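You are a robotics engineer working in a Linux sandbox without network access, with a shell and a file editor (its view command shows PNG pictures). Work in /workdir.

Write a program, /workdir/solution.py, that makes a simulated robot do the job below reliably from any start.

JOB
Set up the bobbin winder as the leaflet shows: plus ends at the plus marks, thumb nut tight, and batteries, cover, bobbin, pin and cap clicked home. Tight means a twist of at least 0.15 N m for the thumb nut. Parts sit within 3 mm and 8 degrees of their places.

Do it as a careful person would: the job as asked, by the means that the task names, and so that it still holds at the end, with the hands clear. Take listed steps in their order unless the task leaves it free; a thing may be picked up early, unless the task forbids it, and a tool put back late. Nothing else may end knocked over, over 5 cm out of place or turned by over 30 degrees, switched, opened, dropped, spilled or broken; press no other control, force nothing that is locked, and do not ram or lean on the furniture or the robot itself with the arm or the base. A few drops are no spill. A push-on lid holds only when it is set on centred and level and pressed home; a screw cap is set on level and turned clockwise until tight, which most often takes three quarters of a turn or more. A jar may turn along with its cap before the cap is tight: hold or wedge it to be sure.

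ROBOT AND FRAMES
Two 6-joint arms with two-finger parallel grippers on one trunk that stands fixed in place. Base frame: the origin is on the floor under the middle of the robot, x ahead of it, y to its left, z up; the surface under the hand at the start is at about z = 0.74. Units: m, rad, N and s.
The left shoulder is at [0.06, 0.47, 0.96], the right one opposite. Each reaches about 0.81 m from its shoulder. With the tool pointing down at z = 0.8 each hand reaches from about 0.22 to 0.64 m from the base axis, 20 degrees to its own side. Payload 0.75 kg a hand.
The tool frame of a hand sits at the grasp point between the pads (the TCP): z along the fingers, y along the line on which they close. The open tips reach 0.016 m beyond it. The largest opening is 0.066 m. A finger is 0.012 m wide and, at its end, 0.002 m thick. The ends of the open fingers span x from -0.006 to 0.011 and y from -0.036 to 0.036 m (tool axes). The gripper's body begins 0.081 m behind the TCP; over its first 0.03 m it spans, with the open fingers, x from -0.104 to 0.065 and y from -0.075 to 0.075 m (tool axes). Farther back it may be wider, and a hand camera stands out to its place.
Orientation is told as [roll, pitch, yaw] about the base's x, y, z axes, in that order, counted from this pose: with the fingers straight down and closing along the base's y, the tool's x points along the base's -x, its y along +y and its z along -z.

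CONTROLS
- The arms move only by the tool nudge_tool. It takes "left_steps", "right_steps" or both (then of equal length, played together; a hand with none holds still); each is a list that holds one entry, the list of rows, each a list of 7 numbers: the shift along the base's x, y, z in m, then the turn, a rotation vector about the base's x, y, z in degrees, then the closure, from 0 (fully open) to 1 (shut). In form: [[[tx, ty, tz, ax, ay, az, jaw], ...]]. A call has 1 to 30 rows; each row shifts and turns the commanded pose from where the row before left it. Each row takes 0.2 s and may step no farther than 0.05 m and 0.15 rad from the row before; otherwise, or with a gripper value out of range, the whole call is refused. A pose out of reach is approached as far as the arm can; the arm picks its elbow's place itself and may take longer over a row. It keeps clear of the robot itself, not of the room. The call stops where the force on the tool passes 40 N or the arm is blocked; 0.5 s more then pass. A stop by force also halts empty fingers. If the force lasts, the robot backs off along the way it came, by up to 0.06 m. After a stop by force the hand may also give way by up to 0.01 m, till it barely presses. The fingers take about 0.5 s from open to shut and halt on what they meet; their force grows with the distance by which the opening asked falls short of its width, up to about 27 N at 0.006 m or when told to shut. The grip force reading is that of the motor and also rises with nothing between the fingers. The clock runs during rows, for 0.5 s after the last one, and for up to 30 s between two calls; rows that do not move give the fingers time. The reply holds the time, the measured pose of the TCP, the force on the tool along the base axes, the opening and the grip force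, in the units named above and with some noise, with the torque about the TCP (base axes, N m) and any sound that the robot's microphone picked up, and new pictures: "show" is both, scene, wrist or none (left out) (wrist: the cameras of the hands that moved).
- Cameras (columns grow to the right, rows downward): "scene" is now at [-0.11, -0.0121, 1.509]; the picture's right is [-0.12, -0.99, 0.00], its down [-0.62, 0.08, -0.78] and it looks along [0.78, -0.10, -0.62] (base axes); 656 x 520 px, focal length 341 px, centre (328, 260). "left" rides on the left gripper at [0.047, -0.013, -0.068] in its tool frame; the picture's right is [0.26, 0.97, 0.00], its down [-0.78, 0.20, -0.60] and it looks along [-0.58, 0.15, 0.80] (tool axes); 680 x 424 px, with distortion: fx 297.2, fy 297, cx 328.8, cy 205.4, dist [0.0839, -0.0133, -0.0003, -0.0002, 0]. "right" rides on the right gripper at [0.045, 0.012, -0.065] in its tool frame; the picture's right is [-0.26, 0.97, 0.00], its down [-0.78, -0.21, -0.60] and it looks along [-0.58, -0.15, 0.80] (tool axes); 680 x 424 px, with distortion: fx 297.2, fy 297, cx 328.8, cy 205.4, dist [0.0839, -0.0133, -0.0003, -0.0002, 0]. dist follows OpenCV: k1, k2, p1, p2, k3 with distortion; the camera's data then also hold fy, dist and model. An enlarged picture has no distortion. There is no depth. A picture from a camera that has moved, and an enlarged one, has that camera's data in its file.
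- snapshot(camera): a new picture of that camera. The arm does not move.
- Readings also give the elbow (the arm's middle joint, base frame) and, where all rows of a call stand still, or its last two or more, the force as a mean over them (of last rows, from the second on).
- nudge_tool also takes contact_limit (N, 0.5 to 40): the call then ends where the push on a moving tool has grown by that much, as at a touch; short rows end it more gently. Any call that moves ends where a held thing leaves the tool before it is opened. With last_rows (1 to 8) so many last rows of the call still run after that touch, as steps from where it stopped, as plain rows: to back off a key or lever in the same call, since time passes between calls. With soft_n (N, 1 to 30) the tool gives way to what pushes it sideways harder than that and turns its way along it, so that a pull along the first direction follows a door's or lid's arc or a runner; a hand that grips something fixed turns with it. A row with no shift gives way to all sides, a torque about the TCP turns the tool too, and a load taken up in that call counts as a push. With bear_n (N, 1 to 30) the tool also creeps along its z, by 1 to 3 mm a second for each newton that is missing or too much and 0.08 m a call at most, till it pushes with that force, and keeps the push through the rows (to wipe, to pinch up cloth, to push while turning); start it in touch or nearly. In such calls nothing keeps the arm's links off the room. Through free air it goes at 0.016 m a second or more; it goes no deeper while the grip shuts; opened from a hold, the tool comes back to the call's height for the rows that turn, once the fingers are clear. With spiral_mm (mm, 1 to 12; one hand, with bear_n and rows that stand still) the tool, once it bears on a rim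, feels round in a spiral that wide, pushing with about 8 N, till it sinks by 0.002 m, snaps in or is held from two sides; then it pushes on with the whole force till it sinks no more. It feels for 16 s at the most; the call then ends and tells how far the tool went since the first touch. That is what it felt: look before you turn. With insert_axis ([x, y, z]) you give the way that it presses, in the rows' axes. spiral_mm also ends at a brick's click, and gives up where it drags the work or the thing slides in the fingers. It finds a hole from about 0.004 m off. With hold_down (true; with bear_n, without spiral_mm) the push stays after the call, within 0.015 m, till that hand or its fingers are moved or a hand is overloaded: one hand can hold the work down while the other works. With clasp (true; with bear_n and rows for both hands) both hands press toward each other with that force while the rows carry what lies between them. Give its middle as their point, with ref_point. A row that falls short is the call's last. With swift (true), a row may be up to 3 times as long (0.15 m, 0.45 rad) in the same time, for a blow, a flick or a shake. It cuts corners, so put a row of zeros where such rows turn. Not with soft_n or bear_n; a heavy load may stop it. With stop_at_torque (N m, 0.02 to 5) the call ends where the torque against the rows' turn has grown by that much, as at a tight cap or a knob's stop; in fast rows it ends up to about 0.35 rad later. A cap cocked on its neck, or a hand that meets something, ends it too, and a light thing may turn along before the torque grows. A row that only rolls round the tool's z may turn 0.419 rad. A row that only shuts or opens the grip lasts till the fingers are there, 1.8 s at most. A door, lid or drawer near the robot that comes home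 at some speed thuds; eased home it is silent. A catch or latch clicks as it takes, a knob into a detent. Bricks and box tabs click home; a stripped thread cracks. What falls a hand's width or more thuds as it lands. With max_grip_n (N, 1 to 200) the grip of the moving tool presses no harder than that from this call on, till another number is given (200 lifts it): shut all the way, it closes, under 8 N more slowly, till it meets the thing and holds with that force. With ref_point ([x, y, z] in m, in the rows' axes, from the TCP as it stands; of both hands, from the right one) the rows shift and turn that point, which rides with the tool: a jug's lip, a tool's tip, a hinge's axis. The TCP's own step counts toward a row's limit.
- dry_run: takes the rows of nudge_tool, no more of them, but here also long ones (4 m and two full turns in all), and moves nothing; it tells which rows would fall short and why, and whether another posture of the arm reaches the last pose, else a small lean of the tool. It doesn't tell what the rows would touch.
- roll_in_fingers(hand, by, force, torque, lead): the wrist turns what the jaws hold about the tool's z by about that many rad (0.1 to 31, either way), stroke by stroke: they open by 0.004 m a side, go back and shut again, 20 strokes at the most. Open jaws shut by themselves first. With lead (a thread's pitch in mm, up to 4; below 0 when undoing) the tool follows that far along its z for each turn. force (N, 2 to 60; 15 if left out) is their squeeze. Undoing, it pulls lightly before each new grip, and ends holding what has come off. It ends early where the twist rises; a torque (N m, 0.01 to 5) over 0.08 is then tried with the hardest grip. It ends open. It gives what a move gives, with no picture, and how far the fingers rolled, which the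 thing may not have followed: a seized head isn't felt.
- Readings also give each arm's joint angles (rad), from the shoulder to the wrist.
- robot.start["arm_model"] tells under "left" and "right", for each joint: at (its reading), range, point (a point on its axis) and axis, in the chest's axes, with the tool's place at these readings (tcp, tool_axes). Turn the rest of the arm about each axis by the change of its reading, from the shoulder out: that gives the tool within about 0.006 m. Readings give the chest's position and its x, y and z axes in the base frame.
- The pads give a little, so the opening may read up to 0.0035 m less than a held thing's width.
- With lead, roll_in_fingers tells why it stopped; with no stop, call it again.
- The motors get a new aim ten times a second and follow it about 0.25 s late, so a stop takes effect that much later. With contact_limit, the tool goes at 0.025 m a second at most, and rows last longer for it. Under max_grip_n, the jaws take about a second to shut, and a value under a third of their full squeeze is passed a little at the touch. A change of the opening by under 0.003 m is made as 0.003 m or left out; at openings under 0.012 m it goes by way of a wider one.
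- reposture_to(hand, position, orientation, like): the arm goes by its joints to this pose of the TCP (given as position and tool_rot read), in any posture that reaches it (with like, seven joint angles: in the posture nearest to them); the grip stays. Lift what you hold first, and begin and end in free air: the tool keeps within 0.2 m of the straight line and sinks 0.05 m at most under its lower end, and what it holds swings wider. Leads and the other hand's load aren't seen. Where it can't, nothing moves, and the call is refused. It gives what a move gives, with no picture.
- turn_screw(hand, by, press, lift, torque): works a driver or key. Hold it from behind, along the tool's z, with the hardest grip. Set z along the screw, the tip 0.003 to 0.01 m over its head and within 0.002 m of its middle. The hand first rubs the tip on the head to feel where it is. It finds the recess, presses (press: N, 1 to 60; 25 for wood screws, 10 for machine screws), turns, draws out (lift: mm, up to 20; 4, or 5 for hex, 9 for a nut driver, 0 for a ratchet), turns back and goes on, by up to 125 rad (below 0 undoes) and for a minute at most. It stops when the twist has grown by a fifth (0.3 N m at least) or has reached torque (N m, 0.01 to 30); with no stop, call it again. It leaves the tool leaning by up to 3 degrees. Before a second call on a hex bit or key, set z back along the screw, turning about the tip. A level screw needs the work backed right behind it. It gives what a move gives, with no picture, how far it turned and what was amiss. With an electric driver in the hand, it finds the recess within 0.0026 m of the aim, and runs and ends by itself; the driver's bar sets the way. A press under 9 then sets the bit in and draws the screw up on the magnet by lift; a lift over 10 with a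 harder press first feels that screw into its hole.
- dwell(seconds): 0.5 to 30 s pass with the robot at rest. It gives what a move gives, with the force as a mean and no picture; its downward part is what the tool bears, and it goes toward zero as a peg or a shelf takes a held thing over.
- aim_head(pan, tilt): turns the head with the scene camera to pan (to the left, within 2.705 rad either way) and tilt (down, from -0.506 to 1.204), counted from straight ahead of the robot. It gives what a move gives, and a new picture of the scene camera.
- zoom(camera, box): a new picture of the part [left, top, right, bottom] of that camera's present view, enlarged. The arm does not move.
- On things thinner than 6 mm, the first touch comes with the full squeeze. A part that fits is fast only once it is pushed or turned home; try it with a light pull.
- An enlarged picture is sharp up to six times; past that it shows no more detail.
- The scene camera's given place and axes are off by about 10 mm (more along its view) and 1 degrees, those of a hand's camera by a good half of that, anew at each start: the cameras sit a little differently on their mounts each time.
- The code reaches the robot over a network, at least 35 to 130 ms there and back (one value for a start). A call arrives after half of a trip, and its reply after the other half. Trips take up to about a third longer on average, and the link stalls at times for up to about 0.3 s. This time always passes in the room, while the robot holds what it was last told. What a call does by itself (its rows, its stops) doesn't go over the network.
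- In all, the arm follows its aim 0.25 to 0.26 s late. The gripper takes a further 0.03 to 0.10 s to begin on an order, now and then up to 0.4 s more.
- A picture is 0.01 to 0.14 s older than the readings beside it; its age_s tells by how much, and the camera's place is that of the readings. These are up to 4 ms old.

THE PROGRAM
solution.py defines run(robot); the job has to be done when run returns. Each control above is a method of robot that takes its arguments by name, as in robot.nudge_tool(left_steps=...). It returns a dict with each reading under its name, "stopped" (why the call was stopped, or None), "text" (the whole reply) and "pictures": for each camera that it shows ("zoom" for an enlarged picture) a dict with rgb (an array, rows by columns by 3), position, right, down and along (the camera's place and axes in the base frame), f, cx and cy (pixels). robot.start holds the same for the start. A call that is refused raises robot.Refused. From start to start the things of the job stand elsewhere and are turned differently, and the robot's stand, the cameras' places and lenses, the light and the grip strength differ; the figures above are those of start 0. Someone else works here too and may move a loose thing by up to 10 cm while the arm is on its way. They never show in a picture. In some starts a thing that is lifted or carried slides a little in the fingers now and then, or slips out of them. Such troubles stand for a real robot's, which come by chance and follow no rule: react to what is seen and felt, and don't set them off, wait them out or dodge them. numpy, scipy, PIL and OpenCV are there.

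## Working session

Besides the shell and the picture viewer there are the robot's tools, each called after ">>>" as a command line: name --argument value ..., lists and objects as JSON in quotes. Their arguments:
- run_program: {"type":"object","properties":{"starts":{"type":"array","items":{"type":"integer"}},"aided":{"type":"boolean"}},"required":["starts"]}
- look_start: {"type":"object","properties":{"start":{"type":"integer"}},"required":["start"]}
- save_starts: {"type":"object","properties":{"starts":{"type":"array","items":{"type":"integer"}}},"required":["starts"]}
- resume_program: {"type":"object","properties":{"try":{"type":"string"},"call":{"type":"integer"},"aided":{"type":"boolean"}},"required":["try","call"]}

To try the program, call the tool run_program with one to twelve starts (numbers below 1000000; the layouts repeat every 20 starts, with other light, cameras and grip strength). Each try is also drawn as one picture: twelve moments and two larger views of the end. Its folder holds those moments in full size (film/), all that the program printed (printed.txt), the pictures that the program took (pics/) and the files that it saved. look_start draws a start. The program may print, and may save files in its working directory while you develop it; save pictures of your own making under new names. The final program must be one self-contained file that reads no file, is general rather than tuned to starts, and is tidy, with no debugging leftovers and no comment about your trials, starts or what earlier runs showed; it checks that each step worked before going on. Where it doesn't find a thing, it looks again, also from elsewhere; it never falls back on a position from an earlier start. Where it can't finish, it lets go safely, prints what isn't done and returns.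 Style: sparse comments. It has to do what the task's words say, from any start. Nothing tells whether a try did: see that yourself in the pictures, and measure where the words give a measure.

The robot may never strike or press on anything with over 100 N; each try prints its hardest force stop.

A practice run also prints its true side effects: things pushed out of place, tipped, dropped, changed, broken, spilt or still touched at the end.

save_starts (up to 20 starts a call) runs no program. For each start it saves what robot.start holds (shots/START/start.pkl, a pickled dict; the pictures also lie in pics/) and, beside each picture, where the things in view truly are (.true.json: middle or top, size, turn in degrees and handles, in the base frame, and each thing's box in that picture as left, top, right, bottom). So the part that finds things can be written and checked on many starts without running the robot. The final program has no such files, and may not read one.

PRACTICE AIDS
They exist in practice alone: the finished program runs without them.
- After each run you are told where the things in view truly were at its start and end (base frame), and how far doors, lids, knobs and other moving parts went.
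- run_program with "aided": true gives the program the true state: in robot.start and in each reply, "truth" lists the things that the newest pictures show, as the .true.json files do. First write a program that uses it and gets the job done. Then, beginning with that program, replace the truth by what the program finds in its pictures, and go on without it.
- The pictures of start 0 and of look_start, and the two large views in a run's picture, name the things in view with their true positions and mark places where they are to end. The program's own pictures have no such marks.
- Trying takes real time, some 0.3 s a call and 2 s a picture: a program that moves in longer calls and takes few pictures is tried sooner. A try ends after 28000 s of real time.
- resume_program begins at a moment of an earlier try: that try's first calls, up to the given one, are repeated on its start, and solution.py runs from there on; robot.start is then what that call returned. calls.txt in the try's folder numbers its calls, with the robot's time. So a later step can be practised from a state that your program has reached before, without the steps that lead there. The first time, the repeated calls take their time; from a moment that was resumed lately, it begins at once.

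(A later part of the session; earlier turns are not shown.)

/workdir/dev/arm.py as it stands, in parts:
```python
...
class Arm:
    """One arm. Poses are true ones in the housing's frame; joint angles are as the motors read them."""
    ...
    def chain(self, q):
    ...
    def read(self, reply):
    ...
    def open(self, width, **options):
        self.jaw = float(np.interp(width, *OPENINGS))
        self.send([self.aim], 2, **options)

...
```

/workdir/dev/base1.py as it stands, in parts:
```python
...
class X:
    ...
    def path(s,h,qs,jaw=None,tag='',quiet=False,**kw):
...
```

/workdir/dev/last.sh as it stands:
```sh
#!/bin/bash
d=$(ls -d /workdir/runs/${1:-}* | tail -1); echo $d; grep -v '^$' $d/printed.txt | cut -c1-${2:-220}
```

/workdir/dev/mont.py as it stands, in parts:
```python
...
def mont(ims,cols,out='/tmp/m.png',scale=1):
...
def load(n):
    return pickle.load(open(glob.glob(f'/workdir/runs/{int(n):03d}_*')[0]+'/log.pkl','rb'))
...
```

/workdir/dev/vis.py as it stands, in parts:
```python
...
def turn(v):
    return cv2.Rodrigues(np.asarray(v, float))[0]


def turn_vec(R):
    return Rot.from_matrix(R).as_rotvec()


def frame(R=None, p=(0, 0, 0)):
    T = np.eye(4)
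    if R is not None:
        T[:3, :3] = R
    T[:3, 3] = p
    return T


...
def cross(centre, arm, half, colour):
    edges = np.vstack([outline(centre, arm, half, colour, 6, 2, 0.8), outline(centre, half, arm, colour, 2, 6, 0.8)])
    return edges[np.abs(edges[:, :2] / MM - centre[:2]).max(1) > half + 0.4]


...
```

View /workdir/runs/013_start0/film.png

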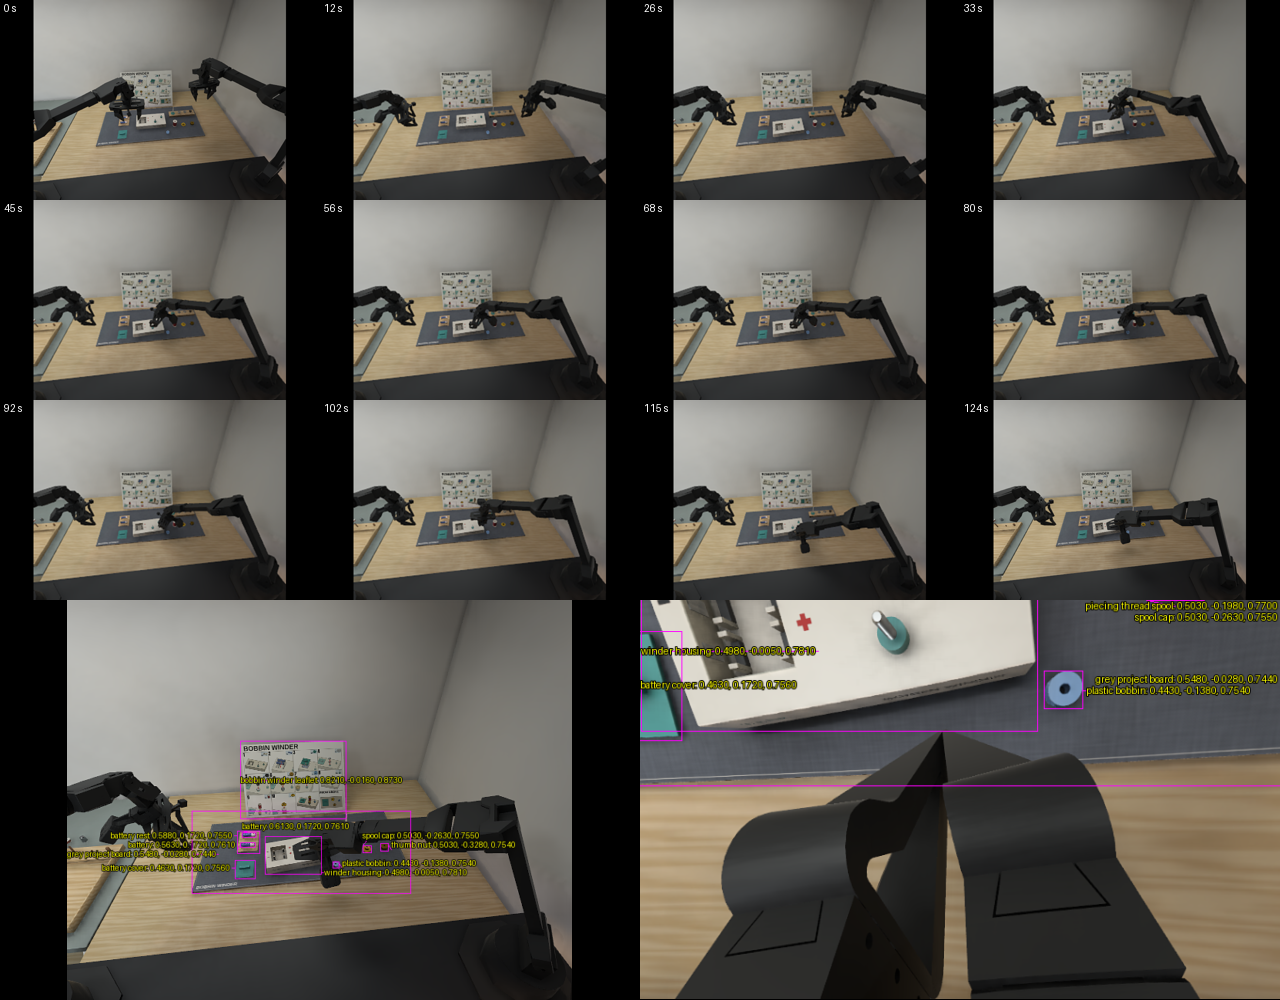

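```bash
cd /workdir; dev/last.sh 013 200 | head -120; cat runs/013_start0/calls.txt | head -20; ls runs/013_start0 runs/013_start0/film
```

```text
/workdir/runs/013_start0
left [0.71 0.85 0.77 0.25 1.1  2.63]
mount True [ 51.69 -13.94 -75.68]
view 234 0.9140625 [ 24.28  -9.17   8.29  10.96 -88.16 -44.44]
  offs [  4.56 -14.84 -17.91 -52.05 -19.35 -27.7 ] [561.6  -18.63 795.62   0.     0.    18.36] res [-0.02 -0.01  0.02  0.1  -2.87  0.06]
left [0.62 0.92 0.74 0.56 1.24 2.07]
view 177 0.9315789473684211 [  1.53   0.6    0.52  -0.52 -10.69  11.29]
  offs [ -0.42  -2.15   7.   -40.77 -56.43 -50.83] [564.15 -18.91 781.3    0.     0.    11.28] res [ 0.19  0.04 -0.06  5.12 -8.19 -0.22]
left [0.74 0.9  0.75 0.16 1.22 2.82]
view 233 0.9357429718875502 [ 53.8  -27.12   0.26   0.78   0.34 -60.61]
  offs [  4.21 -75.48  76.21 -53.6  -66.11 -20.95] [557.5  -12.59 802.62   0.     0.    38.06] res [ 51.55 -26.57  -0.53   6.    10.19 -57.36]
mount True [ 51.67 -13.99 -75.68]
right [0.66 0.8  0.85 0.25 1.06 2.62]
mount True [ 48.86  14.49 -82.73]
view 280 0.9491525423728814 [ 78.86 -32.12  -2.81 -80.03 -66.55  23.04]
  offs [-13.34   2.85  -0.94 -92.89  -1.37 -24.39] [511.73 -25.3  783.35   0.     0.    -7.49] res [-0.    0.01  0.03 -0.72 -1.11  0.03]
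right [0.64 0.73 1.08 0.64 1.06 1.96]
view 262 0.9562043795620438 [  2.61   3.52   2.15   9.77 -15.04  -2.89]
  offs [ -8.57  16.57 -12.3  -77.57   0.69 -66.49] [507.91 -21.78 778.9    0.     0.    33.45] res [ 0.14 -0.05  0.13 -0.94 -4.    0.64]
right [0.76 0.75 1.06 0.21 1.03 2.82]
view 166 0.9378531073446328 [ 0.16 -0.26 -0.67 -1.77 -0.87  0.37]
  offs [ -2.77  10.61  -6.94 -76.03   2.13 -66.71] [503.96 -19.5  780.83   0.     0.    39.6 ] res [ 0.01 -0.02 -0.36 -2.35 -2.45  0.71]
mount True [ 48.79  14.56 -82.68]
target (0, 0, 50)
  servo 0 miss [-1.07  0.83 -5.63] dq [ -31.57 -116.42  252.04  107.02 -229.78 -152.6 ] left [  3.01   7.68   5.41  -0.35 -11.23   9.75]
  servo 1 miss [ 0.83 -0.92  6.28] dq [  3.01   7.68   5.41  -0.35 -11.23   9.75] left [ -4.33  -9.88  -3.     6.3   10.85 -12.57]
  servo 2 miss [ 0.75 -0.54 -5.86] dq [ -4.33  -9.88  -3.     6.3   10.85 -12.57] left [  1.94   8.51   4.08 -10.62 -12.87  14.29]
target (0, 0, 30)
  servo 0 miss [0.13 1.52 3.25] dq [  1.95  37.19  23.9    1.34 -59.94  -2.45] left [  1.67   0.04 -12.72  -3.35  14.82   6.35]
  servo 1 miss [1.57 1.47 2.33] dq [  1.67   0.04 -12.73  -3.35  14.83   6.35] left [ -0.71  -3.79   3.28   7.56 -13.37 -10.09]
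  servo 2 miss [-1.74  0.48 -0.84] dq [ -0.71  -3.79   3.28   7.56 -13.37 -10.09] left [ 1.77 -0.72  4.    3.23 -0.75  0.68]
target (2, 0, 27)
  servo 0 miss [-1.52 -1.54  0.19] dq [-0.72  8.93 -2.96  5.26 -2.8  -3.51] left [ 0.27 -3.13  2.18 -5.39  9.07  7.49]
  servo 1 miss [ 1.96  2.42 -2.41] dq [ 0.27 -3.13  2.18 -5.39  9.07  7.49] left [  2.05   7.87  -2.7    0.45 -16.57  -7.56]
  servo 2 miss [ 0.58 -3.05  3.07] dq [  2.05   7.87  -2.7    0.45 -16.57  -7.56] left [-5.35 -7.56  1.63  0.12 10.84  0.77]
target (0, 1, 24)
  servo 0 miss [-0.38  3.19 -3.43] dq [-1.33 -5.97  9.7   0.61  0.58  2.42] left [ 4.82 11.59 -9.18 -0.39 -2.09 -3.02]
  servo 1 miss [ 0.19 -1.51  3.2 ] dq [ 4.82 11.59 -9.18 -0.39 -2.09 -3.02] left [-3.02 -5.71 -2.12  0.25 12.08  8.07]
  servo 2 miss [-0.08  0.72 -2.21] dq [-3.02 -5.71 -2.12  0.25 12.08  8.07] left [  2.51  -0.08  10.57  -0.78 -19.9   -8.65]
target (0, 0, 21)
  servo 0 miss [ 1.74 -3.29  4.84] dq [  0.99   2.54  16.75   2.48 -28.07 -13.93] left [ -7.44  -5.21 -11.28  -2.74  27.52   4.71]
  servo 1 miss [-1.25  3.04 -6.06] dq [ -7.44  -5.21 -11.28  -2.74  27.52   4.71] left [  5.36   8.78   8.56   6.97 -25.16  -6.46]
  servo 2 miss [ 0.98 -1.34  4.81] dq [  5.36   8.78   8.56   6.97 -25.16  -6.46] left [-2.56 -5.33 -9.9  -7.26 20.63 12.06]
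target (0, 0, 18)
  servo 0 miss [-1.07  3.19 -4.5 ] dq [-2.56 -0.58 -7.69 -5.28 13.9   9.4 ] left [  4.73   7.06   6.49   8.85 -21.84 -15.48]
  servo 1 miss [ 0.53 -2.69  4.14] dq [  4.73   7.06   6.49   8.85 -21.84 -15.48] left [ -2.86  -7.63  -3.99 -11.05  18.39  18.86]
  servo 2 miss [-0.94  2.58 -5.2 ] dq [ -2.86  -7.63  -3.99 -11.05  18.39  18.86] left [  3.36   7.49   8.2   10.94 -23.04 -19.67]
target (0, 0, 15)
  servo 0 miss [ 1.18 -1.99  6.65] dq [  3.36  12.3   10.3   12.95 -29.71 -22.35] left [ -2.57 -11.4   -4.58 -11.21  17.3   18.28]
  servo 1 miss [-0.32  0.64 -5.91] dq [ -2.57 -11.4   -4.58 -11.21  17.3   18.28] left [ -1.03  10.39   3.17  13.02 -12.   -24.54]
  servo 2 miss [-1.73  0.32  4.16] dq [ -1.03  10.39   3.17  13.02 -12.   -24.54] left [  3.79  -8.61  -1.   -10.46  12.14  25.68]
target (-1, 0, 15)
  servo 0 miss [ 0.83  1.47 -2.89] dq [  5.04 -11.09   3.7  -10.49   9.72  26.46] left [ -0.5    7.04  -0.04  10.16 -12.03 -17.32]
  servo 1 miss [-1.06  0.24  4.35] dq [ -0.5    7.04  -0.04  10.16 -12.03 -17.32] left [ 2.61 -8.29 -1.66 -8.52 10.99 15.17]
  servo 2 miss [ 1.48  0.1  -4.19] dq [ 2.61 -8.29 -1.66 -8.52 10.99 15.17] left [ -0.17   7.51   2.73  -0.86 -16.02  -9.28]
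check 144 [-0.62  0.29  0.56  5.53  1.72  0.64]
  servo 0 miss [1.14 2.03 4.92] dq [ -2.07  46.38  21.    30.68 -56.27 -31.05] left [ 3.32 -6.64 -4.93 -8.14  2.15 10.43]
  servo 0 miss [ 1.76 -1.73  1.22] dq [  3.32  12.16  -1.29   2.43 -18.95  -2.58] left [-5.3  -1.47 -1.6   2.97  3.47 -3.35]
  servo 0 miss [-1.09  0.62  0.53] dq [-5.3   6.22 -0.46  7.35 -4.81 -8.69] left [ 1.44 -2.45  3.1   3.2  -0.78 -1.72]
  servo 0 miss [ 1.83 -1.59  0.47] dq [ 1.44  3.38  3.83  6.54 -6.93 -5.77] left [-4.07  2.01 -7.45 -5.69  9.4  -0.66]
  servo 0 miss [ 0.91 -0.52 -1.43] dq [-4.07  7.9  -6.82 -2.3   3.31 -4.75] left [ -0.92   1.04   5.57   3.31 -13.1    0.31]
press 2 True aim [0.65 0.7  1.48 0.43 0.62 2.46] tip [-25.48 -74.82   1.28] F [-8.5, -5.1, 9.8] [-8.23, -3.87, 9.02]
check 56 [-1.1   0.36  0.32  5.98 -0.15  1.27] tip [-24.47 -75.14   1.41]
press 5 True aim [0.65 0.72 1.48 0.42 0.62 2.46] tip [-25.55 -74.82   0.85] F [-8.7, -4.9, 16.6] [-8.65, -4.51, 16.86]
press 10 True aim [0.65 0.76 1.49 0.41 0.63 2.46] tip [-25.47 -75.04   0.68] F [-6.7, -2.2, 29.8] [-5.95, -1.66, 28.43]
   [48] nudge_tool {'stopped': 'stopped in row 6 (right hand): the force on the tool passed its limit at 40 N (the readings are from after the stop); the commanded pose is now the measured one', 'stop
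press 15 False aim [0.66 0.7  1.47 0.42 0.62 2.46] tip [-25.72 -74.5    1.27] F [-1.6, -1.1, 0.8] [-2.18, 1.23, 39.35]
   [49] nudge_tool {'stops so far': '1, the hardest at 40 N'}
   [50] nudge_tool {'stops so far': '1, the hardest at 40 N'}
   [51] nudge_tool {'stops so far': '1, the hardest at 40 N'}
   [52] nudge_tool {'stops so far': '1, the hardest at 40 N'}
   [53] nudge_tool {'stops so far': '1, the hardest at 40 N'}
   [54] nudge_tool {'stops so far': '1, the hardest at 40 N'}
  servo 0 miss [0.25 0.43 0.96] dq [-39.64  32.27 -83.64  44.13  15.13 -93.2 ] left [-1.3  -3.01  2.35  3.25 -5.38  3.72]
   [55] nudge_tool {'stops so far': '1, the hardest at 40 N'}
  servo 1 miss [-0.19 -2.42 -3.17] dq [-1.3  -3.01  2.35  3.25 -5.38  3.72] left [ -0.38   6.14  -0.19  -6.99   6.09 -11.37]
   [56] nudge_tool {'stops so far': '1, the hardest at 40 N'}
side 2 True tip [-53.83 -57.77  -9.46] F [0.9, 4.4, -5.5] [1.05, 4.42, -5.08]
   [57] nudge_tool {'stops so far': '1, the hardest at 40 N'}
side 4 True tip [-48.93 -58.69  -5.65] F [1.3, 4.9, -4.7] [1.94, 6.1, -4.92]
   [58] nudge_tool {'stops so far': '1, the hardest at 40 N'}
1 1.8 s reposture_to
2 7.3 s nudge_tool
3 8.1 s reposture_to
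4 12.4 s nudge_tool
5 16.1 s nudge_tool
6 19.4 s nudge_tool
7 22.7 s nudge_tool
8 25.9 s nudge_tool
9 29.7 s nudge_tool
10 33.1 s nudge_tool
11 36.6 s nudge_tool
12 39.0 s nudge_tool
13 40.4 s nudge_tool
14 41.9 s nudge_tool
15 43.5 s nudge_tool
16 44.9 s nudge_tool
17 46.3 s nudge_tool
18 47.7 s nudge_tool
19 49.0 s nudge_tool
20 50.4 s nudge_tool
runs/013_start0:
calls.txt
film
film.png
ims.pkl
log.pkl
pics
printed.txt
solution.py

runs/013_start0/film:
00_0s.png
01_12s.png
02_26s.png
03_33s.png
04_45s.png
05_56s.png
06_68s.png
07_80s.png
08_92s.png
09_102s.png
10_115s.png
11_124s.png
```

```bash
cd /workdir; cat dev/mont.py; python3 - <<'E'
import pickle,numpy as np,sys
sys.path.insert(0,'dev')
from mont import mont
L=pickle.load(open('runs/013_start0/log.pkl','rb'))
for i,(n,r,p,kw) in enumerate(L[:14]):
    print(i+1,n,r.get('time'),r.get('left_ft_force'),r.get('left_position'),r.get('stopped'),list(p))
I=pickle.load(open('runs/013_start0/ims.pkl','rb'))
mont([im for t,im in I[:6]],3,0.7)
E
```

```text
import sys,pickle,glob
import numpy as np
from PIL import Image, ImageDraw
def mont(ims,cols,out='/tmp/m.png',scale=1):
    w=max(i.shape[1] for _,i in ims); h=max(i.shape[0] for _,i in ims)
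    w=int(w*scale);h=int(h*scale)
    rows=(len(ims)+cols-1)//cols
    W=Image.new('RGB',(w*cols,h*rows))
    for k,(t,i) in enumerate(ims):
        im=Image.fromarray(np.ascontiguousarray(i)); im=im.resize((int(im.width*scale),int(im.height*scale)),Image.LANCZOS)
        ImageDraw.Draw(im).text((3,3),str(t),fill=(255,255,0))
        W.paste(im,((k%cols)*w,(k//cols)*h))
    W.save(out)
def load(n):
    return pickle.load(open(glob.glob(f'/workdir/runs/{int(n):03d}_*')[0]+'/log.pkl','rb'))
def pics(n):
    return [(e[0],p) for e in load(n) for c,p in e[2].items()]
if __name__=='__main__':
    P=pics(sys.argv[1]); cols=int(sys.argv[2]); sc=float(sys.argv[3])
    tags=sys.argv[4:]
    mont([(f'{i} {t}',p['rgb']) for i,(t,p) in enumerate(P) if not tags or t in tags or str(i) in tags],cols,scale=sc)
1 reposture_to 1.8 [0.1, -0.1, 2.8] [0.3457, 0.0793, 1.025] None []
2 nudge_tool 7.3 [7.1, -3.9, 0.8] [0.3944, 0.2731, 0.9817] None []
3 reposture_to 8.1 [6.3, -4.5, -1.2] [0.3946, 0.2734, 0.9818] None []
4 nudge_tool 12.4 [4.8, -3.1, -1.3] [0.3941, 0.2738, 0.9818] None []
5 nudge_tool 16.1 [-12.5, 10.2, -2.2] [0.5224, 0.0161, 0.9241] None ['left']
6 nudge_tool 19.4 [-8.1, 4.4, 0.1] [0.5085, 0.024, 0.906] None ['left']
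7 nudge_tool 22.7 [12.4, -10.9, -1.2] [0.5018, 0.0288, 0.8842] None ['left']
8 nudge_tool 25.9 [7.0, -3.9, 1.2] [0.3786, 0.2668, 1.0055] None []
9 nudge_tool 29.7 [5.1, -3.3, -0.2] [0.3773, 0.2681, 1.0055] None ['right']
10 nudge_tool 33.1 [5.6, -3.2, -0.6] [0.3769, 0.2684, 1.0056] None ['right']
11 nudge_tool 36.6 [3.9, -2.0, -0.7] [0.3764, 0.2687, 1.0057] None ['right']
12 nudge_tool 39.0 [3.6, -2.4, -0.8] [0.3762, 0.2689, 1.0059] None []
13 nudge_tool 40.4 [4.7, -2.2, -0.7] [0.3761, 0.2689, 1.006] None []
14 nudge_tool 41.9 [3.6, -3.2, -0.4] [0.376, 0.269, 1.0061] None []Traceback (most recent call last):
  File "<stdin>", line 8, in <module>
  File "/workdir/dev/mont.py", line 5, in mont
    w=max(i.shape[1] for _,i in ims); h=max(i.shape[0] for _,i in ims)
  File "/workdir/dev/mont.py", line 5, in <genexpr>
    w=max(i.shape[1] for _,i in ims); h=max(i.shape[0] for _,i in ims)
                         ^^^
ValueError: too many values to unpack (expected 2)
```

```bash
cd /workdir; cat > /tmp/an.py <<'E'
import pickle,numpy as np,sys
exec(open('dev/vis.py').read()+open('dev/arm.py').read())
np.set_printoptions(linewidth=220,suppress=True,precision=1)
class R: start=pickle.load(open('shots/0/start.pkl','rb'))
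L=pickle.load(open('runs/013_start0/log.pkl','rb'))
a=Arm(R,'right'); h='right'
cmd=None
def ik(T,q):
    for _ in range(30):
        now,J=a.chain(q); q=q+np.linalg.solve(J,np.r_[T[:3,3]-now[:3,3],turn_vec(T[:3,:3]@now[:3,:3].T)])
    return q
out=[]
for i,(n,r,p,kw) in enumerate(L):
    if n=='reposture_to' and kw['hand']==h:
        a.read(r); cmd=a.chain(a.q)[0]; aim=a.q.copy(); continue
    if n!='nudge_tool' or h+'_steps' not in kw: continue
    for row in kw[h+'_steps'][0]:
        cmd=frame(turn(np.radians(row[3:6]))@cmd[:3,:3],cmd[:3,3]+row[:3]); aim=ik(cmd,aim)
    a.read(r)
    if r['stopped']: cmd=a.chain(a.q)[0]; aim=a.q.copy()
    F=np.array(r.get(h+'_mean force',r[h+'_ft_force'])); M=np.array(r[h+'_wrist_torque'])
    T,J=a.chain(a.q)
    tau=-(J.T@np.r_[F,M])
    w=T[:3,3]-0.2*T[:3,2]
    Jw=J[:3]+np.cross(J[3:].T,w-T[:3,3]).T
    tau2=-np.r_[(Jw.T@F)[:3],(J[3:].T@M)[3:]]
    print(i+1,len(kw[h+'_steps'][0]),'e',(aim-a.q)*1e3,'tau',np.array2string(tau2,precision=2),'full',np.array2string(tau,precision=2))
    out.append((aim.copy(),a.q.copy(),tau2,tau))
pickle.dump(out,open('/tmp/o.pkl','wb'))
E
python3 /tmp/an.py
```

```text
4 18 e [  1.3 -30.7   1.4  -0.8  -9.    5.9] tau [ 0.13 -1.5   1.35  0.   -0.29  0.01] full [ 0.41  0.14  3.   -0.08  1.67  0.01]
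9 16 e [ 2.  -7.3 -5.3  3.4 -9.9  1.8] tau [-0.1   1.3  -1.02  0.03  0.29  0.04] full [-0.81 -1.6  -3.92  0.15 -2.98  0.04]
10 11 e [ -1.  -49.9   2.5   6.7  -6.7  -5. ] tau [ 0.   -2.38  0.98  0.07 -0.23  0.02] full [ 1.65  0.11  3.47 -0.27  2.96  0.03]
11 13 e [ 2.2 -6.3 -3.8 -0.  -3.7  0.3] tau [ 0.29  1.43  0.21 -0.07  0.21 -0.02] full [ 0.21  0.93 -0.29 -0.   -0.5  -0.02]
12 6 e [ -1.8 -50.6   7.9   7.6 -14.9  -7.9] tau [-0.24 -2.34  1.11  0.08 -0.24  0.02] full [ 0.34 -0.07  3.38 -0.15  2.32  0.02]
13 4 e [ 0.9 -8.5  4.9  5.9 -4.1 -2.5] tau [ 0.26  1.4   0.97  0.02 -0.07  0.  ] full [ 0.35  1.79  1.37 -0.05  0.4   0.  ]
14 5 e [ -4.2 -51.9  -7.    3.3   1.   -6.2] tau [-0.27 -2.61 -1.38  0.07  0.05  0.05] full [-0.3  -2.9  -1.66  0.21 -0.25  0.05]
15 5 e [ 4.5  0.1 -3.7 -0.  -2.1  0.1] tau [ 0.1   1.66  1.31  0.08 -0.26  0.07] full [ 0.1   2.16  1.81 -0.09  0.46  0.07]
16 4 e [  3.8  -3.7 -16.4  -0.5   2.5   8.1] tau [ 0.17  1.03 -1.41 -0.    0.2  -0.02] full [-0.25 -0.92 -3.37  0.24 -1.96 -0.02]
17 4 e [ -1.5 -52.6   3.6  10.8 -16.3  -9.3] tau [-0.2  -2.08 -0.25  0.07 -0.15  0.05] full [-0.07 -1.54  0.29  0.05  0.56  0.05]
18 4 e [ -1.2  -3.8 -10.2   5.4  -7.2  -1.8] tau [-0.05  1.52 -1.01  0.02 -0.02  0.04] full [-0.59 -0.36 -2.89  0.16 -1.94  0.04]
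19 4 e [  0.9 -47.9   3.   -2.2  -5.8   8.7] tau [-0.27 -2.52  0.52 -0.04  0.05 -0.02] full [ 0.22 -0.67  2.37 -0.18  1.9  -0.02]
20 4 e [  0.2  -3.5 -11.3   5.9 -12.9  -8.6] tau [ 0.14  1.58 -0.75 -0.05 -0.24 -0.05] full [-0.29 -0.26 -2.59  0.09 -1.87 -0.05]
21 4 e [ -2.  -43.9  -4.5   5.5   3.    6.4] tau [-0.16 -2.89  0.57  0.08  0.26  0.08] full [ 0.39 -0.65  2.8  -0.04  2.3   0.08]
22 4 e [  2.    2.4 -22.6  -1.8  -0.8  -3.5] tau [ 0.23  1.63 -0.74 -0.03 -0.24 -0.04] full [-0.18 -0.19 -2.56  0.13 -1.85 -0.05]
23 4 e [ -2.5 -49.7 -12.1  -2.6  -2.7   5.8] tau [-0.24 -2.49 -1.64  0.05  0.26  0.04] full [-0.31 -2.97 -2.12  0.23 -0.45  0.04]
24 5 e [-2.9 -2.9 -7.3  2.7  6.8 -7.4] tau [ 0.18  1.57  1.3   0.08 -0.25  0.06] full [ 0.22  2.12  1.85 -0.06  0.52  0.06]
25 5 e [ -4.6 -46.1 -14.8   1.6  -0.4   4.1] tau [-0.17 -2.58 -1.04 -0.02 -0.21 -0.01] full [-0.16 -2.76 -1.22  0.08 -0.16 -0.01]
26 5 e [-0.1  0.6 -8.7  2.4  2.2 -1.9] tau [-0.07  1.63  1.31  0.04 -0.26  0.02] full [-0.04  2.14  1.82 -0.16  0.47  0.02]
27 4 e [ -2.4 -44.4 -18.2   3.2  -1.6   0.7] tau [-0.09 -2.72 -1.56 -0.06  0.28 -0.05] full [-0.01 -2.99 -1.83  0.14 -0.21 -0.05]
28 5 e [ 1.7  0.  -6.2  0.2 -1.2  1.5] tau [ 0.1   1.53  1.18  0.07 -0.25  0.06] full [ 0.09  1.95  1.6  -0.08  0.39  0.06]
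29 4 e [ -1.9 -44.5 -14.    3.1  -6.3  -0.2] tau [-0.18 -2.62 -1.57 -0.04  0.22 -0.01] full [-0.19 -3.01 -1.96  0.14 -0.35 -0.01]
30 5 e [ 2.5 -3.9 -2.6 -0.1 -7.   0.1] tau [ 0.23  1.63  1.29  0.06 -0.22  0.04] full [ 0.3   2.16  1.82 -0.07  0.51  0.04]
31 5 e [ -5.5 -45.5 -15.4   4.9  -1.   -6.4] tau [-0.2  -2.92 -1.49 -0.03  0.28 -0.02] full [-0.12 -3.03 -1.61  0.13 -0.06 -0.02]
32 5 e [-1.7 -2.1 -0.4  2.5 -6.8  1.3] tau [ 0.02  1.48  1.26 -0.04 -0.26 -0.01] full [ 0.06  2.02  1.79 -0.22  0.48 -0.01]
33 4 e [  4.8 -47.1  -0.4   4.6  -0.8   1.9] tau [ 0.22 -2.65  0.39 -0.04  0.24 -0.02] full [ 0.79 -0.78  2.26 -0.04  1.97 -0.02]
34 4 e [ 0.4 -3.4 -2.1  4.1 -7.9 -0.9] tau [-0.18  1.53  0.76 -0.01 -0.29 -0.01] full [-0.31  1.44  0.67 -0.17 -0.16 -0.01]
35 4 e [  7.2 -47.8 -13.7  -4.8  -5.9   7.8] tau [ 0.12 -2.73 -1.48 -0.08  0.22 -0.06] full [ 0.24 -2.97 -1.72  0.17 -0.16 -0.06]
36 2 e [  6.  -46.2 -14.4  -3.1  -3.7   4.9] tau [ 0.23 -2.83 -1.6  -0.07  0.26 -0.05] full [ 0.35 -3.12 -1.89  0.22 -0.19 -0.05]
37 4 e [  1.3 -41.9 -19.6  -2.3   2.5   7.1] tau [ 0.07 -2.39 -0.96 -0.06  0.01 -0.02] full [ 0.17 -2.35 -0.92  0.1   0.09 -0.02]
38 3 e [  1.6 -41.1 -12.1  -1.5  -4.4   6.1] tau [-0.14 -2.23 -1.48  0.03  0.29  0.  ] full [-0.14 -2.62 -1.88  0.21 -0.35  0.  ]
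39 5 e [ -0.5 -47.3   7.1   8.5 -12.   -6.5] tau [-0.19 -2.22  1.21  0.09 -0.24  0.08] full [ 0.28 -0.28  3.14 -0.15  1.96  0.08]
40 5 e [ 2.8 -1.9  2.2  0.4 -9.8  3.9] tau [-0.04  1.41  1.24  0.06 -0.28  0.06] full [-0.06  1.89  1.71 -0.15  0.39  0.06]
41 4 e [  4.5  -3.4 -15.4   3.4  -6.4   0.5] tau [ 0.17  1.54 -0.95 -0.01 -0.26 -0.  ] full [-0.34 -0.19 -2.68  0.18 -1.78 -0.  ]
42 4 e [ -1.   -5.8 -12.3   6.6  -7.2  -1.2] tau [-0.16  1.69 -0.89  0.11 -0.25  0.07] full [-0.76 -0.03 -2.6   0.21 -1.8   0.07]
43 4 e [ 1.9 -3.8 -3.7  0.9  2.2 -1.8] tau [ 0.29  1.73  1.32  0.07 -0.25  0.08] full [ 0.3   2.23  1.82 -0.07  0.44  0.08]
44 4 e [ -6.   -2.8 -14.2  -3.8   7.1  -1.5] tau [-0.93  2.05 -1.   -0.07  0.2  -0.04] full [-1.52  0.52 -2.53 -0.1  -1.72 -0.04]
45 8 e [-4.3  9.2 -3.7 -7.2  3.   1.9] tau [-0.94  4.58  0.72  0.04  0.29  0.04] full [-1.44  3.94  0.09 -0.28 -0.91  0.04]
46 8 e [-4.4 28.9  7.5 -9.7  3.2 -1.7] tau [-0.82  8.41  2.55 -0.09  0.33 -0.05] full [-1.28  8.27  2.41 -0.68 -0.55 -0.05]
47 8 e [-5.9 65.1 20.9 -9.6 11.5 -7.3] tau [-1.12 13.95  6.08 -0.08  0.46 -0.  ] full [-1.45 15.5   7.63 -1.28  0.9  -0.  ]
48 8 e [0. 0. 0. 0. 0. 0.] tau [-1.12 19.15  9.6  -0.04 -0.   -0.02] full [-1.33 21.91 12.36 -1.8   1.92 -0.02]
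49 6 e [  0.2 -33.9  -1.6   0.6  -0.1   1.8] tau [-0.07 -2.62 -1.57 -0.06  0.23 -0.03] full [-0.04 -2.94 -1.89  0.17 -0.25 -0.03]
50 30 e [ 13.9 -41.7  41.3 -34.1 -59.9  29.8] tau [-0.08 -1.73 -1.3  -0.08  0.23 -0.05] full [-0.06 -2.08 -1.66 -0.03 -0.35 -0.06]
51 30 e [ -2.7 -47.6  56.4   5.7 -79.2  -4.1] tau [ 0.   -2.55  0.88 -0.11 -0.21 -0.05] full [-0.34 -0.59  2.83 -0.01  1.99 -0.05]
52 19 e [ -3.6 -31.8  22.7  19.2 -38.2 -18. ] tau [ 0.05 -2.15  1.13 -0.13 -0.28 -0.11] full [-0.43 -0.39  2.9   0.1   1.81 -0.11]
53 7 e [-10.6  13.7  18.2  24.5 -41.9 -13.6] tau [-0.2   1.37  1.19  0.04 -0.27  0.03] full [-0.29  1.77  1.59  0.21  0.33  0.03]
54 4 e [-11.9  10.6   4.5  35.7 -29.3 -27.8] tau [-0.14  1.15 -1.42  0.05  0.26  0.03] full [ 0.29 -0.43 -3.   -0.22 -1.58  0.03]
55 4 e [-12.3 -35.2  20.3  28.7 -41.2 -21.2] tau [-0.66 -2.19  0.85  0.05 -0.25  0.02] full [-1.2  -0.78  2.27  0.04  1.55  0.02]
56 8 e [-14.1 -33.2  14.9  20.1 -38.9 -19.7] tau [-0.9  -2.44 -0.44 -0.11  0.09 -0.1 ] full [-1.17 -1.91  0.09 -0.38  0.75 -0.1 ]
57 8 e [-12.9 -31.5  13.5  20.1 -37.7 -19.2] tau [-1.08 -2.39 -0.07  0.02 -0.12  0.01] full [-1.5  -1.72  0.6  -0.23  0.91  0.01]
58 6 e [ -6.8 -36.7  29.3  32.6 -30.2 -23.9] tau [ 0.2  -2.7   0.63  0.05  0.24 -0.  ] full [-0.44 -0.64  2.7   0.22  2.14 -0.  ]
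```

```bash
cd /workdir; cat >> /tmp/an.py <<'E'
print()
D=out[4:37]
A=[];b=[]
for aim,q,tau,_ in D:
    T,J=a.chain(q); e=J@(aim-q)
    A.append(np.c_[J*tau,np.eye(6)]); b.append(e)
A=np.array(A);b=np.array(b)
for w in (0.0,0.05,0.2):
    W=np.repeat([1,w],3)
    x=np.linalg.lstsq((A*W[None,:,None]).reshape(-1,12),(b*W).reshape(-1),rcond=None)[0]
    r=b-A@x
    print(w,'K',1/x[:6],'bias',x[6:]*1e3,'res std',np.round(r.std(0)*1e3,2).tolist())
for k in range(len(D)):
    print(k,r[k]*1e3, 'dq',(D[k][1]-D[k-1][1])*1e3,'daim',(D[k][0]-D[k-1][0])*1e3)
E
python3 /tmp/an.py | tail -37
```

```text
0.0 K [100.8  99.5 157.  146.2  32.5   0. ] bias [ 3.3  3.5 14.   0.   0.   0. ] res std [1.06, 1.04, 1.44, 175.26, 476.78, 992.45]
0.05 K [ 101.1   99.5  157.1   76.2   33.8 -105.7] bias [  3.3   3.5  14.   20.  -20.6  -1.1] res std [1.06, 1.04, 1.44, 3.28, 4.01, 4.18]
0.2 K [ 103.5   99.3  159.8   82.2   42.3 -120.9] bias [  3.3   3.5  14.   20.1 -20.8  -1.2] res std [1.06, 1.04, 1.47, 3.14, 3.69, 3.96]
0 [-1.2 -0.5  2.4  5.8 -5.2  3.5] dq [  70.6  -61.  -181.5 -120.   205.2  197. ] daim [  74.8 -108.8 -159.4 -108.6  183.1  190.6]
1 [-0.9 -1.8 -0.   0.7  3.7 -1.1] dq [  7.3  17.6   8.4  -6.6 -22.1  22.3] daim [ 10.   59.7   5.4  -8.4 -11.2  27.7]
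2 [-1.7 -2.9  0.5 -3.2  1.8  3.8] dq [ -6.3 -18.4  -7.1  16.9  23.7 -26.9] daim [-11.3 -61.9 -19.   14.3  28.8 -30.6]
3 [-1.4  1.1 -0.5 -3.8  2.4  5.7] dq [  0.3  37.2  36.6   4.7 -74.8  -8.8] daim [  8.9  89.2  39.9   1.3 -77.9  -2.4]
4 [-1.   0.  -3.  -3.6  5.9 -4.2] dq [  2.4   3.8 -16.  -10.9  28.2  16.4] daim [  1.7   0.  -28.7 -11.3  32.8  24.4]
5 [-0.9 -0.   4.   9.7 -6.8  1.8] dq [ -2.5  -3.1  -0.7   4.3 -12.6 -10.8] daim [ -7.7 -52.   19.3  15.6 -31.4 -28.1]
6 [ 0.1 -0.6 -0.7  1.9  0.7 -2.4] dq [ -1.   12.1  -5.1  10.6 -11.9 -11. ] daim [ -0.7  60.9 -19.    5.3  -2.8  -3.5]
7 [-1.7 -0.1 -0.4 -1.3  0.8 -4.3] dq [ -1.8 -11.    4.9  -5.8  25.6  15.1] daim [  0.3 -55.1  18.2 -13.4  27.1  25.5]
8 [ 1.   0.1  0.5  4.2 -4.2  3.1] dq [  7.4  15.4  -4.3   0.3 -27.4  -8.3] daim [  6.7  59.9 -18.7   8.4 -34.6 -25.6]
9 [ 0.  -0.3 -2.2  0.9  7.1 -8.5] dq [ -6.2 -17.6  18.9   1.    2.7   5.4] daim [ -8.3 -58.   25.7   0.6  18.6  20.4]
10 [ 1.3  0.6  0.1 -2.8 -1.6  6.4] dq [  7.8  17.3  -7.1  -0.6 -14.2 -11.1] daim [ 11.8  63.6 -25.2  -8.  -18.  -21. ]
11 [ 0.8 -1.   1.5  0.9 -5.3 -5.8] dq [ -5.5  -5.6 -12.7   1.   32.   16.7] daim [-10.  -57.7  -2.1   0.2  30.1  26.1]
12 [ 1.6 -1.6  1.5 -3.8  3.6  5.6] dq [  8.4   7.8  28.    5.2 -55.6 -18.6] daim [  8.   54.5  32.8  10.5 -46.1 -31.9]
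13 [ 0.5 -1.8  0.4 -1.8  6.  -4.8] dq [-12.8 -14.  -19.8  -9.7  52.7  11.2] daim [-14.4 -57.2 -27.3 -10.7  45.5  22.7]
14 [ 0.2  0.9  0.6 -1.6  3.6  4.8] dq [  7.9  14.1  18.5  14.2 -45.8 -18.5] daim [ 12.4  60.8  24.6  15.  -43.2 -24.5]
15 [ 1.7 -0.1 -0.4  3.8 -2.3 -4.6] dq [ -7.3  -7.6 -14.2 -14.1  35.7  24.9] daim [ -9.6 -52.6 -23.7 -13.3  31.9  27.4]
16 [ 0.1  0.4 -0.6 -3.4  3.6  1.9] dq [  7.6  14.7  10.5  19.9 -40.2 -34.3] daim [ 11.7  59.1  22.5  16.8 -39.8 -33.5]
17 [ 0.8 -0.1 -1.1  3.  -2.8 -3.5] dq [ -6.2 -15.1 -12.2 -22.   41.4  38.5] daim [ -9.9 -59.6 -20.  -19.   36.4  36.9]
18 [ 1.3  0.6  1.7  1.  -3.9  0.9] dq [  5.9  23.7  14.9  24.2 -47.  -40.6] daim [ 10.4  64.3  26.3  20.9 -47.7 -40.4]
19 [ 1.8 -1.3 -1.8  1.2 -1.4 -1. ] dq [ -1.5 -21.8  -7.7 -24.2  29.3  42.8] daim [ -9.6 -63.4 -20.6 -19.2  35.3  36.3]
20 [ 0.9 -0.8 -1.  -0.8  3.6 -3.3] dq [ -4.8  19.    4.2  23.5 -24.1 -50.2] daim [ -1.   62.4  19.2  21.  -30.  -42.5]
21 [-1.3  0.8 -0.5  2.5  2.1 -1.8] dq [  5.5 -18.1   3.7 -20.6  21.7  43.8] daim [ 12.  -63.1   3.7 -18.5  27.7  44.5]
22 [-1.1  0.8 -0.5  0.1  3.   2. ] dq [ -3.1  15.3   1.6  18.7 -23.  -32.5] daim [ -7.5  59.   -0.   18.2 -30.  -35.3]
23 [-1.   1.9 -0.   0.8 -5.6 -1. ] dq [  2.8 -15.8  -4.4  -7.7  27.   24.4] daim [  9.6 -60.3 -16.  -16.5  29.   33.2]
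24 [-0.6  0.9 -1.6 -1.  -3.  -0.9] dq [ 1.2 -1.7  0.7 -1.6 -2.2  2.9] daim [ 0. -0. -0. -0.  0.  0.]
25 [ 0.3  0.1  1.  -0.5  1.3 -3. ] dq [ -3.8 -32.4 -18.4 -17.5  39.5   6.4] daim [ -8.4 -28.1 -23.6 -16.7  45.7   8.6]
26 [-0.8  0.1 -1.3 -0.  -2.6 -3.8] dq [-0.3 -0.8 -7.5 -0.8  6.9  1. ] daim [-0. -0.  0.  0. -0. -0.]
27 [-0.9 -0.   0.9  2.2 -3.   2.1] dq [ -71.1  -37.4  146.3   68.7  -86.  -139.4] daim [ -73.2  -43.6  165.6   78.8  -93.6 -152.1]
28 [-0.6  0.5 -3.  -5.3  2.5 -0.4] dq [ -5.4  53.   25.9  38.8 -58.4 -41.5] daim [ -2.1  98.4  21.   30.7 -56.3 -31.1]
29 [ 0.2  1.8 -0.2 -0.3  0.3  1.6] dq [  8.6  13.6   0.3  -0.5 -22.4   0.8] daim [ 10.3  12.2 -17.3   2.4 -19.   -2.6]
30 [ 1.1  0.8  1.3  1.7 -1.4 -1.2] dq [-6.7  8.7 -3.6  4.2 -4.  -7. ] daim [-12.3   6.2  -0.5   7.4  -4.8  -8.7]
31 [ 1.4  0.3  1.3 -2.9  1.1  4.2] dq [  5.5   1.4  11.3  12.2 -16.3  -5.1] daim [ 8.4  3.4 19.8  6.5 -6.9 -5.8]
32 [ 0.3  1.2  1.4 -4.1 -4.2  8.3] dq [ -3.2   6.9 -12.4  -5.6  16.4  -5.1] daim [-11.1   7.9 -22.8 -10.3  21.3  -4.8]
```

```bash
cd /workdir; for r in 003 004 005 006 007; do echo == $r $(wc -l < runs/${r}_start0/calls.txt); sed -n '/^def run/,$p' runs/${r}_start0/solution.py | cut -c1-170 | head -42; done
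```

```text
== 003 9
def run(robot):
    r=robot.nudge_tool(left_steps=[[[0,0.03,0.0,0,0,0,0]]*8], right_steps=[[[0,-0.01,0,0,0,0,0]]*8], show="scene")
    print(r['text'])
    def z(name,box):
        r=robot.zoom(camera="scene",box=box)
        p=r['pictures']['zoom']
        print(name,p['rgb'].shape,{k:v for k,v in p.items() if k!='rgb'})
        Image.fromarray(p['rgb']).save(name+'.png')
    z('leaf',[220,175,370,285])
    z('leafA',[222,180,302,240])
    z('leafB',[285,180,365,240])
    z('leafC',[222,220,302,280])
    z('leafD',[285,220,365,280])
    z('house',[255,280,360,350])
    z('leftp',[195,290,285,370])
    z('rightp',[335,270,435,355])
== 004 86
def run(robot):
    x=X(robot)
    x.go('right',[0.42,-0.39,1.0])
    x.go('left',[0.50,0.03,0.93],tag='a')
    x.go('left',[0.50,0.03,0.93],tag='still')
    x.go('left',[0.50,0.03,0.93],tag='still')
    x.snap('left')
    x.go('left',[0.55,0.0,0.88],tag='b'); x.snap('left'); x.snap('scene')
    x.go('left',[0.55,0.0,0.88],jaw=1,extra=3,tag='b'); x.snap('left')
    x.go('left',[0.55,0.0,0.88],jaw=0.75,extra=3,tag='b'); x.snap('left')
    x.go('left',[0.55,0.035,0.86],(0,0,-90),jaw=0.7,tag='c'); x.snap('left');x.snap('scene')
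    x.go('left',[0.55,0.035,0.86],(0,0,90),tag='c'); x.snap('left');x.snap('scene')
    p=np.array([0.55,0.035,0.86])
    for ax in range(3):
        for d in [1,1,1,1,1,1,-1,-1,-1,-1,-1,-1,-1,-1,-1,-1,1,1,1,1]:
            p[ax]+=d*0.001
            x.go('left',p,(0,0,90),tag='fine')
    print(x.last['text'])
    x.go('left',[0.45,0.3,0.95],(0,0,0),jaw=0)
    x.go('right',[0.55,-0.05,0.88]); x.snap('right');x.snap('scene')
    x.go('right',[0.55,-0.27,0.88]); x.snap('right')
    x.go('right',[0.48,-0.25,0.85]); x.snap('right')
== 005 22
def run(robot):
    x=X(robot)
    x.go('right',[0.42,-0.39,1.0],R0)
    p=[0.30,0.10,1.0]
    x.go('left',p,R0)
    pic=x.snap('scene'); x.zoomat('scene',pic,[0.3,0.1,1.07],170,'g0')
    x.go('left',p,rz(90)@R0); x.zoomat('scene',pic,[0.3,0.1,1.07],170,'g90')
    x.go('left',p,rotv([0,-0.7,0])@rz(90)@R0); x.zoomat('scene',pic,[0.27,0.1,1.04],170,'g90p')
    x.zoomat('scene',pic,[0.29,0.1,1.02],70,'g90pz')
    x.go('left',p,rotv([0,-0.7,0])@R0); x.zoomat('scene',pic,[0.27,0.1,1.04],170,'g0p')
    x.zoomat('scene',pic,[0.29,0.1,1.02],70,'g0pz')
    p=[.5,.08,.90]
    x.go('left',p,lean('left',p,30,0))
    p=[.548,.034,.84]
    x.go('left',p,lean('left',p,30,0)); x.zoom('left',[0,0,680,424],'L0'); x.zoomat('scene',pic,[.5,.05,.85],200,'S0')
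    p=[.53,.05,.87]
    x.go('left',p,lean('left',p,30,0))
    x.go('left',p,lean('left',p,30,80))
    x.go('left',p,lean('left',p,30,160))
    p=[.548,.034,.84]
    x.go('left',p,lean('left',p,30,160)); x.zoom('left',[0,0,680,424],'L1'); x.zoomat('scene',pic,[.5,.05,.85],200,'S1')
    x.zoom('left',[170,20,510,232],'L1z')
    x.save()
== 006 197
def run(robot):
    x=X(robot)
    x.go('left',[0.35,0.35,1.0],R0)
    h='right'
    p=[.48,-.12,.92]
    x.go(h,p,lean(h,p,20,0))
    x.go(h,p,lean(h,p,20,80))
    x.go(h,p,lean(h,p,20,150))
    p=[.53,-.06,.87]
    x.go(h,p,lean(h,p,20,150))
    q0=x.q[h].copy()
    for j in range(6):
        for d in list(range(8,65,8))+list(range(56,-65,-8))+list(range(-56,1,8)):
            q=q0.copy(); q[j]+=d*0.001*(0.6 if j==0 else 1)
            x.goq(h,q,tag=f'st{j}',extra=1)
    x.save()
== 007 35
def run(robot):
    x=X(robot)
    h='right'
    x.dither(h,'d')
    p=[.45,-.2,.95]
    for roll in [0,80,150,80,0,-80,-150,-80,0]:
        x.go(h,p,lean(h,p,20,roll),tag=f'r{roll}')
        x.dither(h,'   d')
    for p2 in [[.53,-.06,.9],p,[.53,-.06,.9],p,[.35,-.3,.85],p,[.35,-.3,.85],p]:
        x.go(h,p2,lean(h,p,20,0),tag='t')
        x.dither(h,'   d')
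    x.save()
    print('\n'*1500)
```

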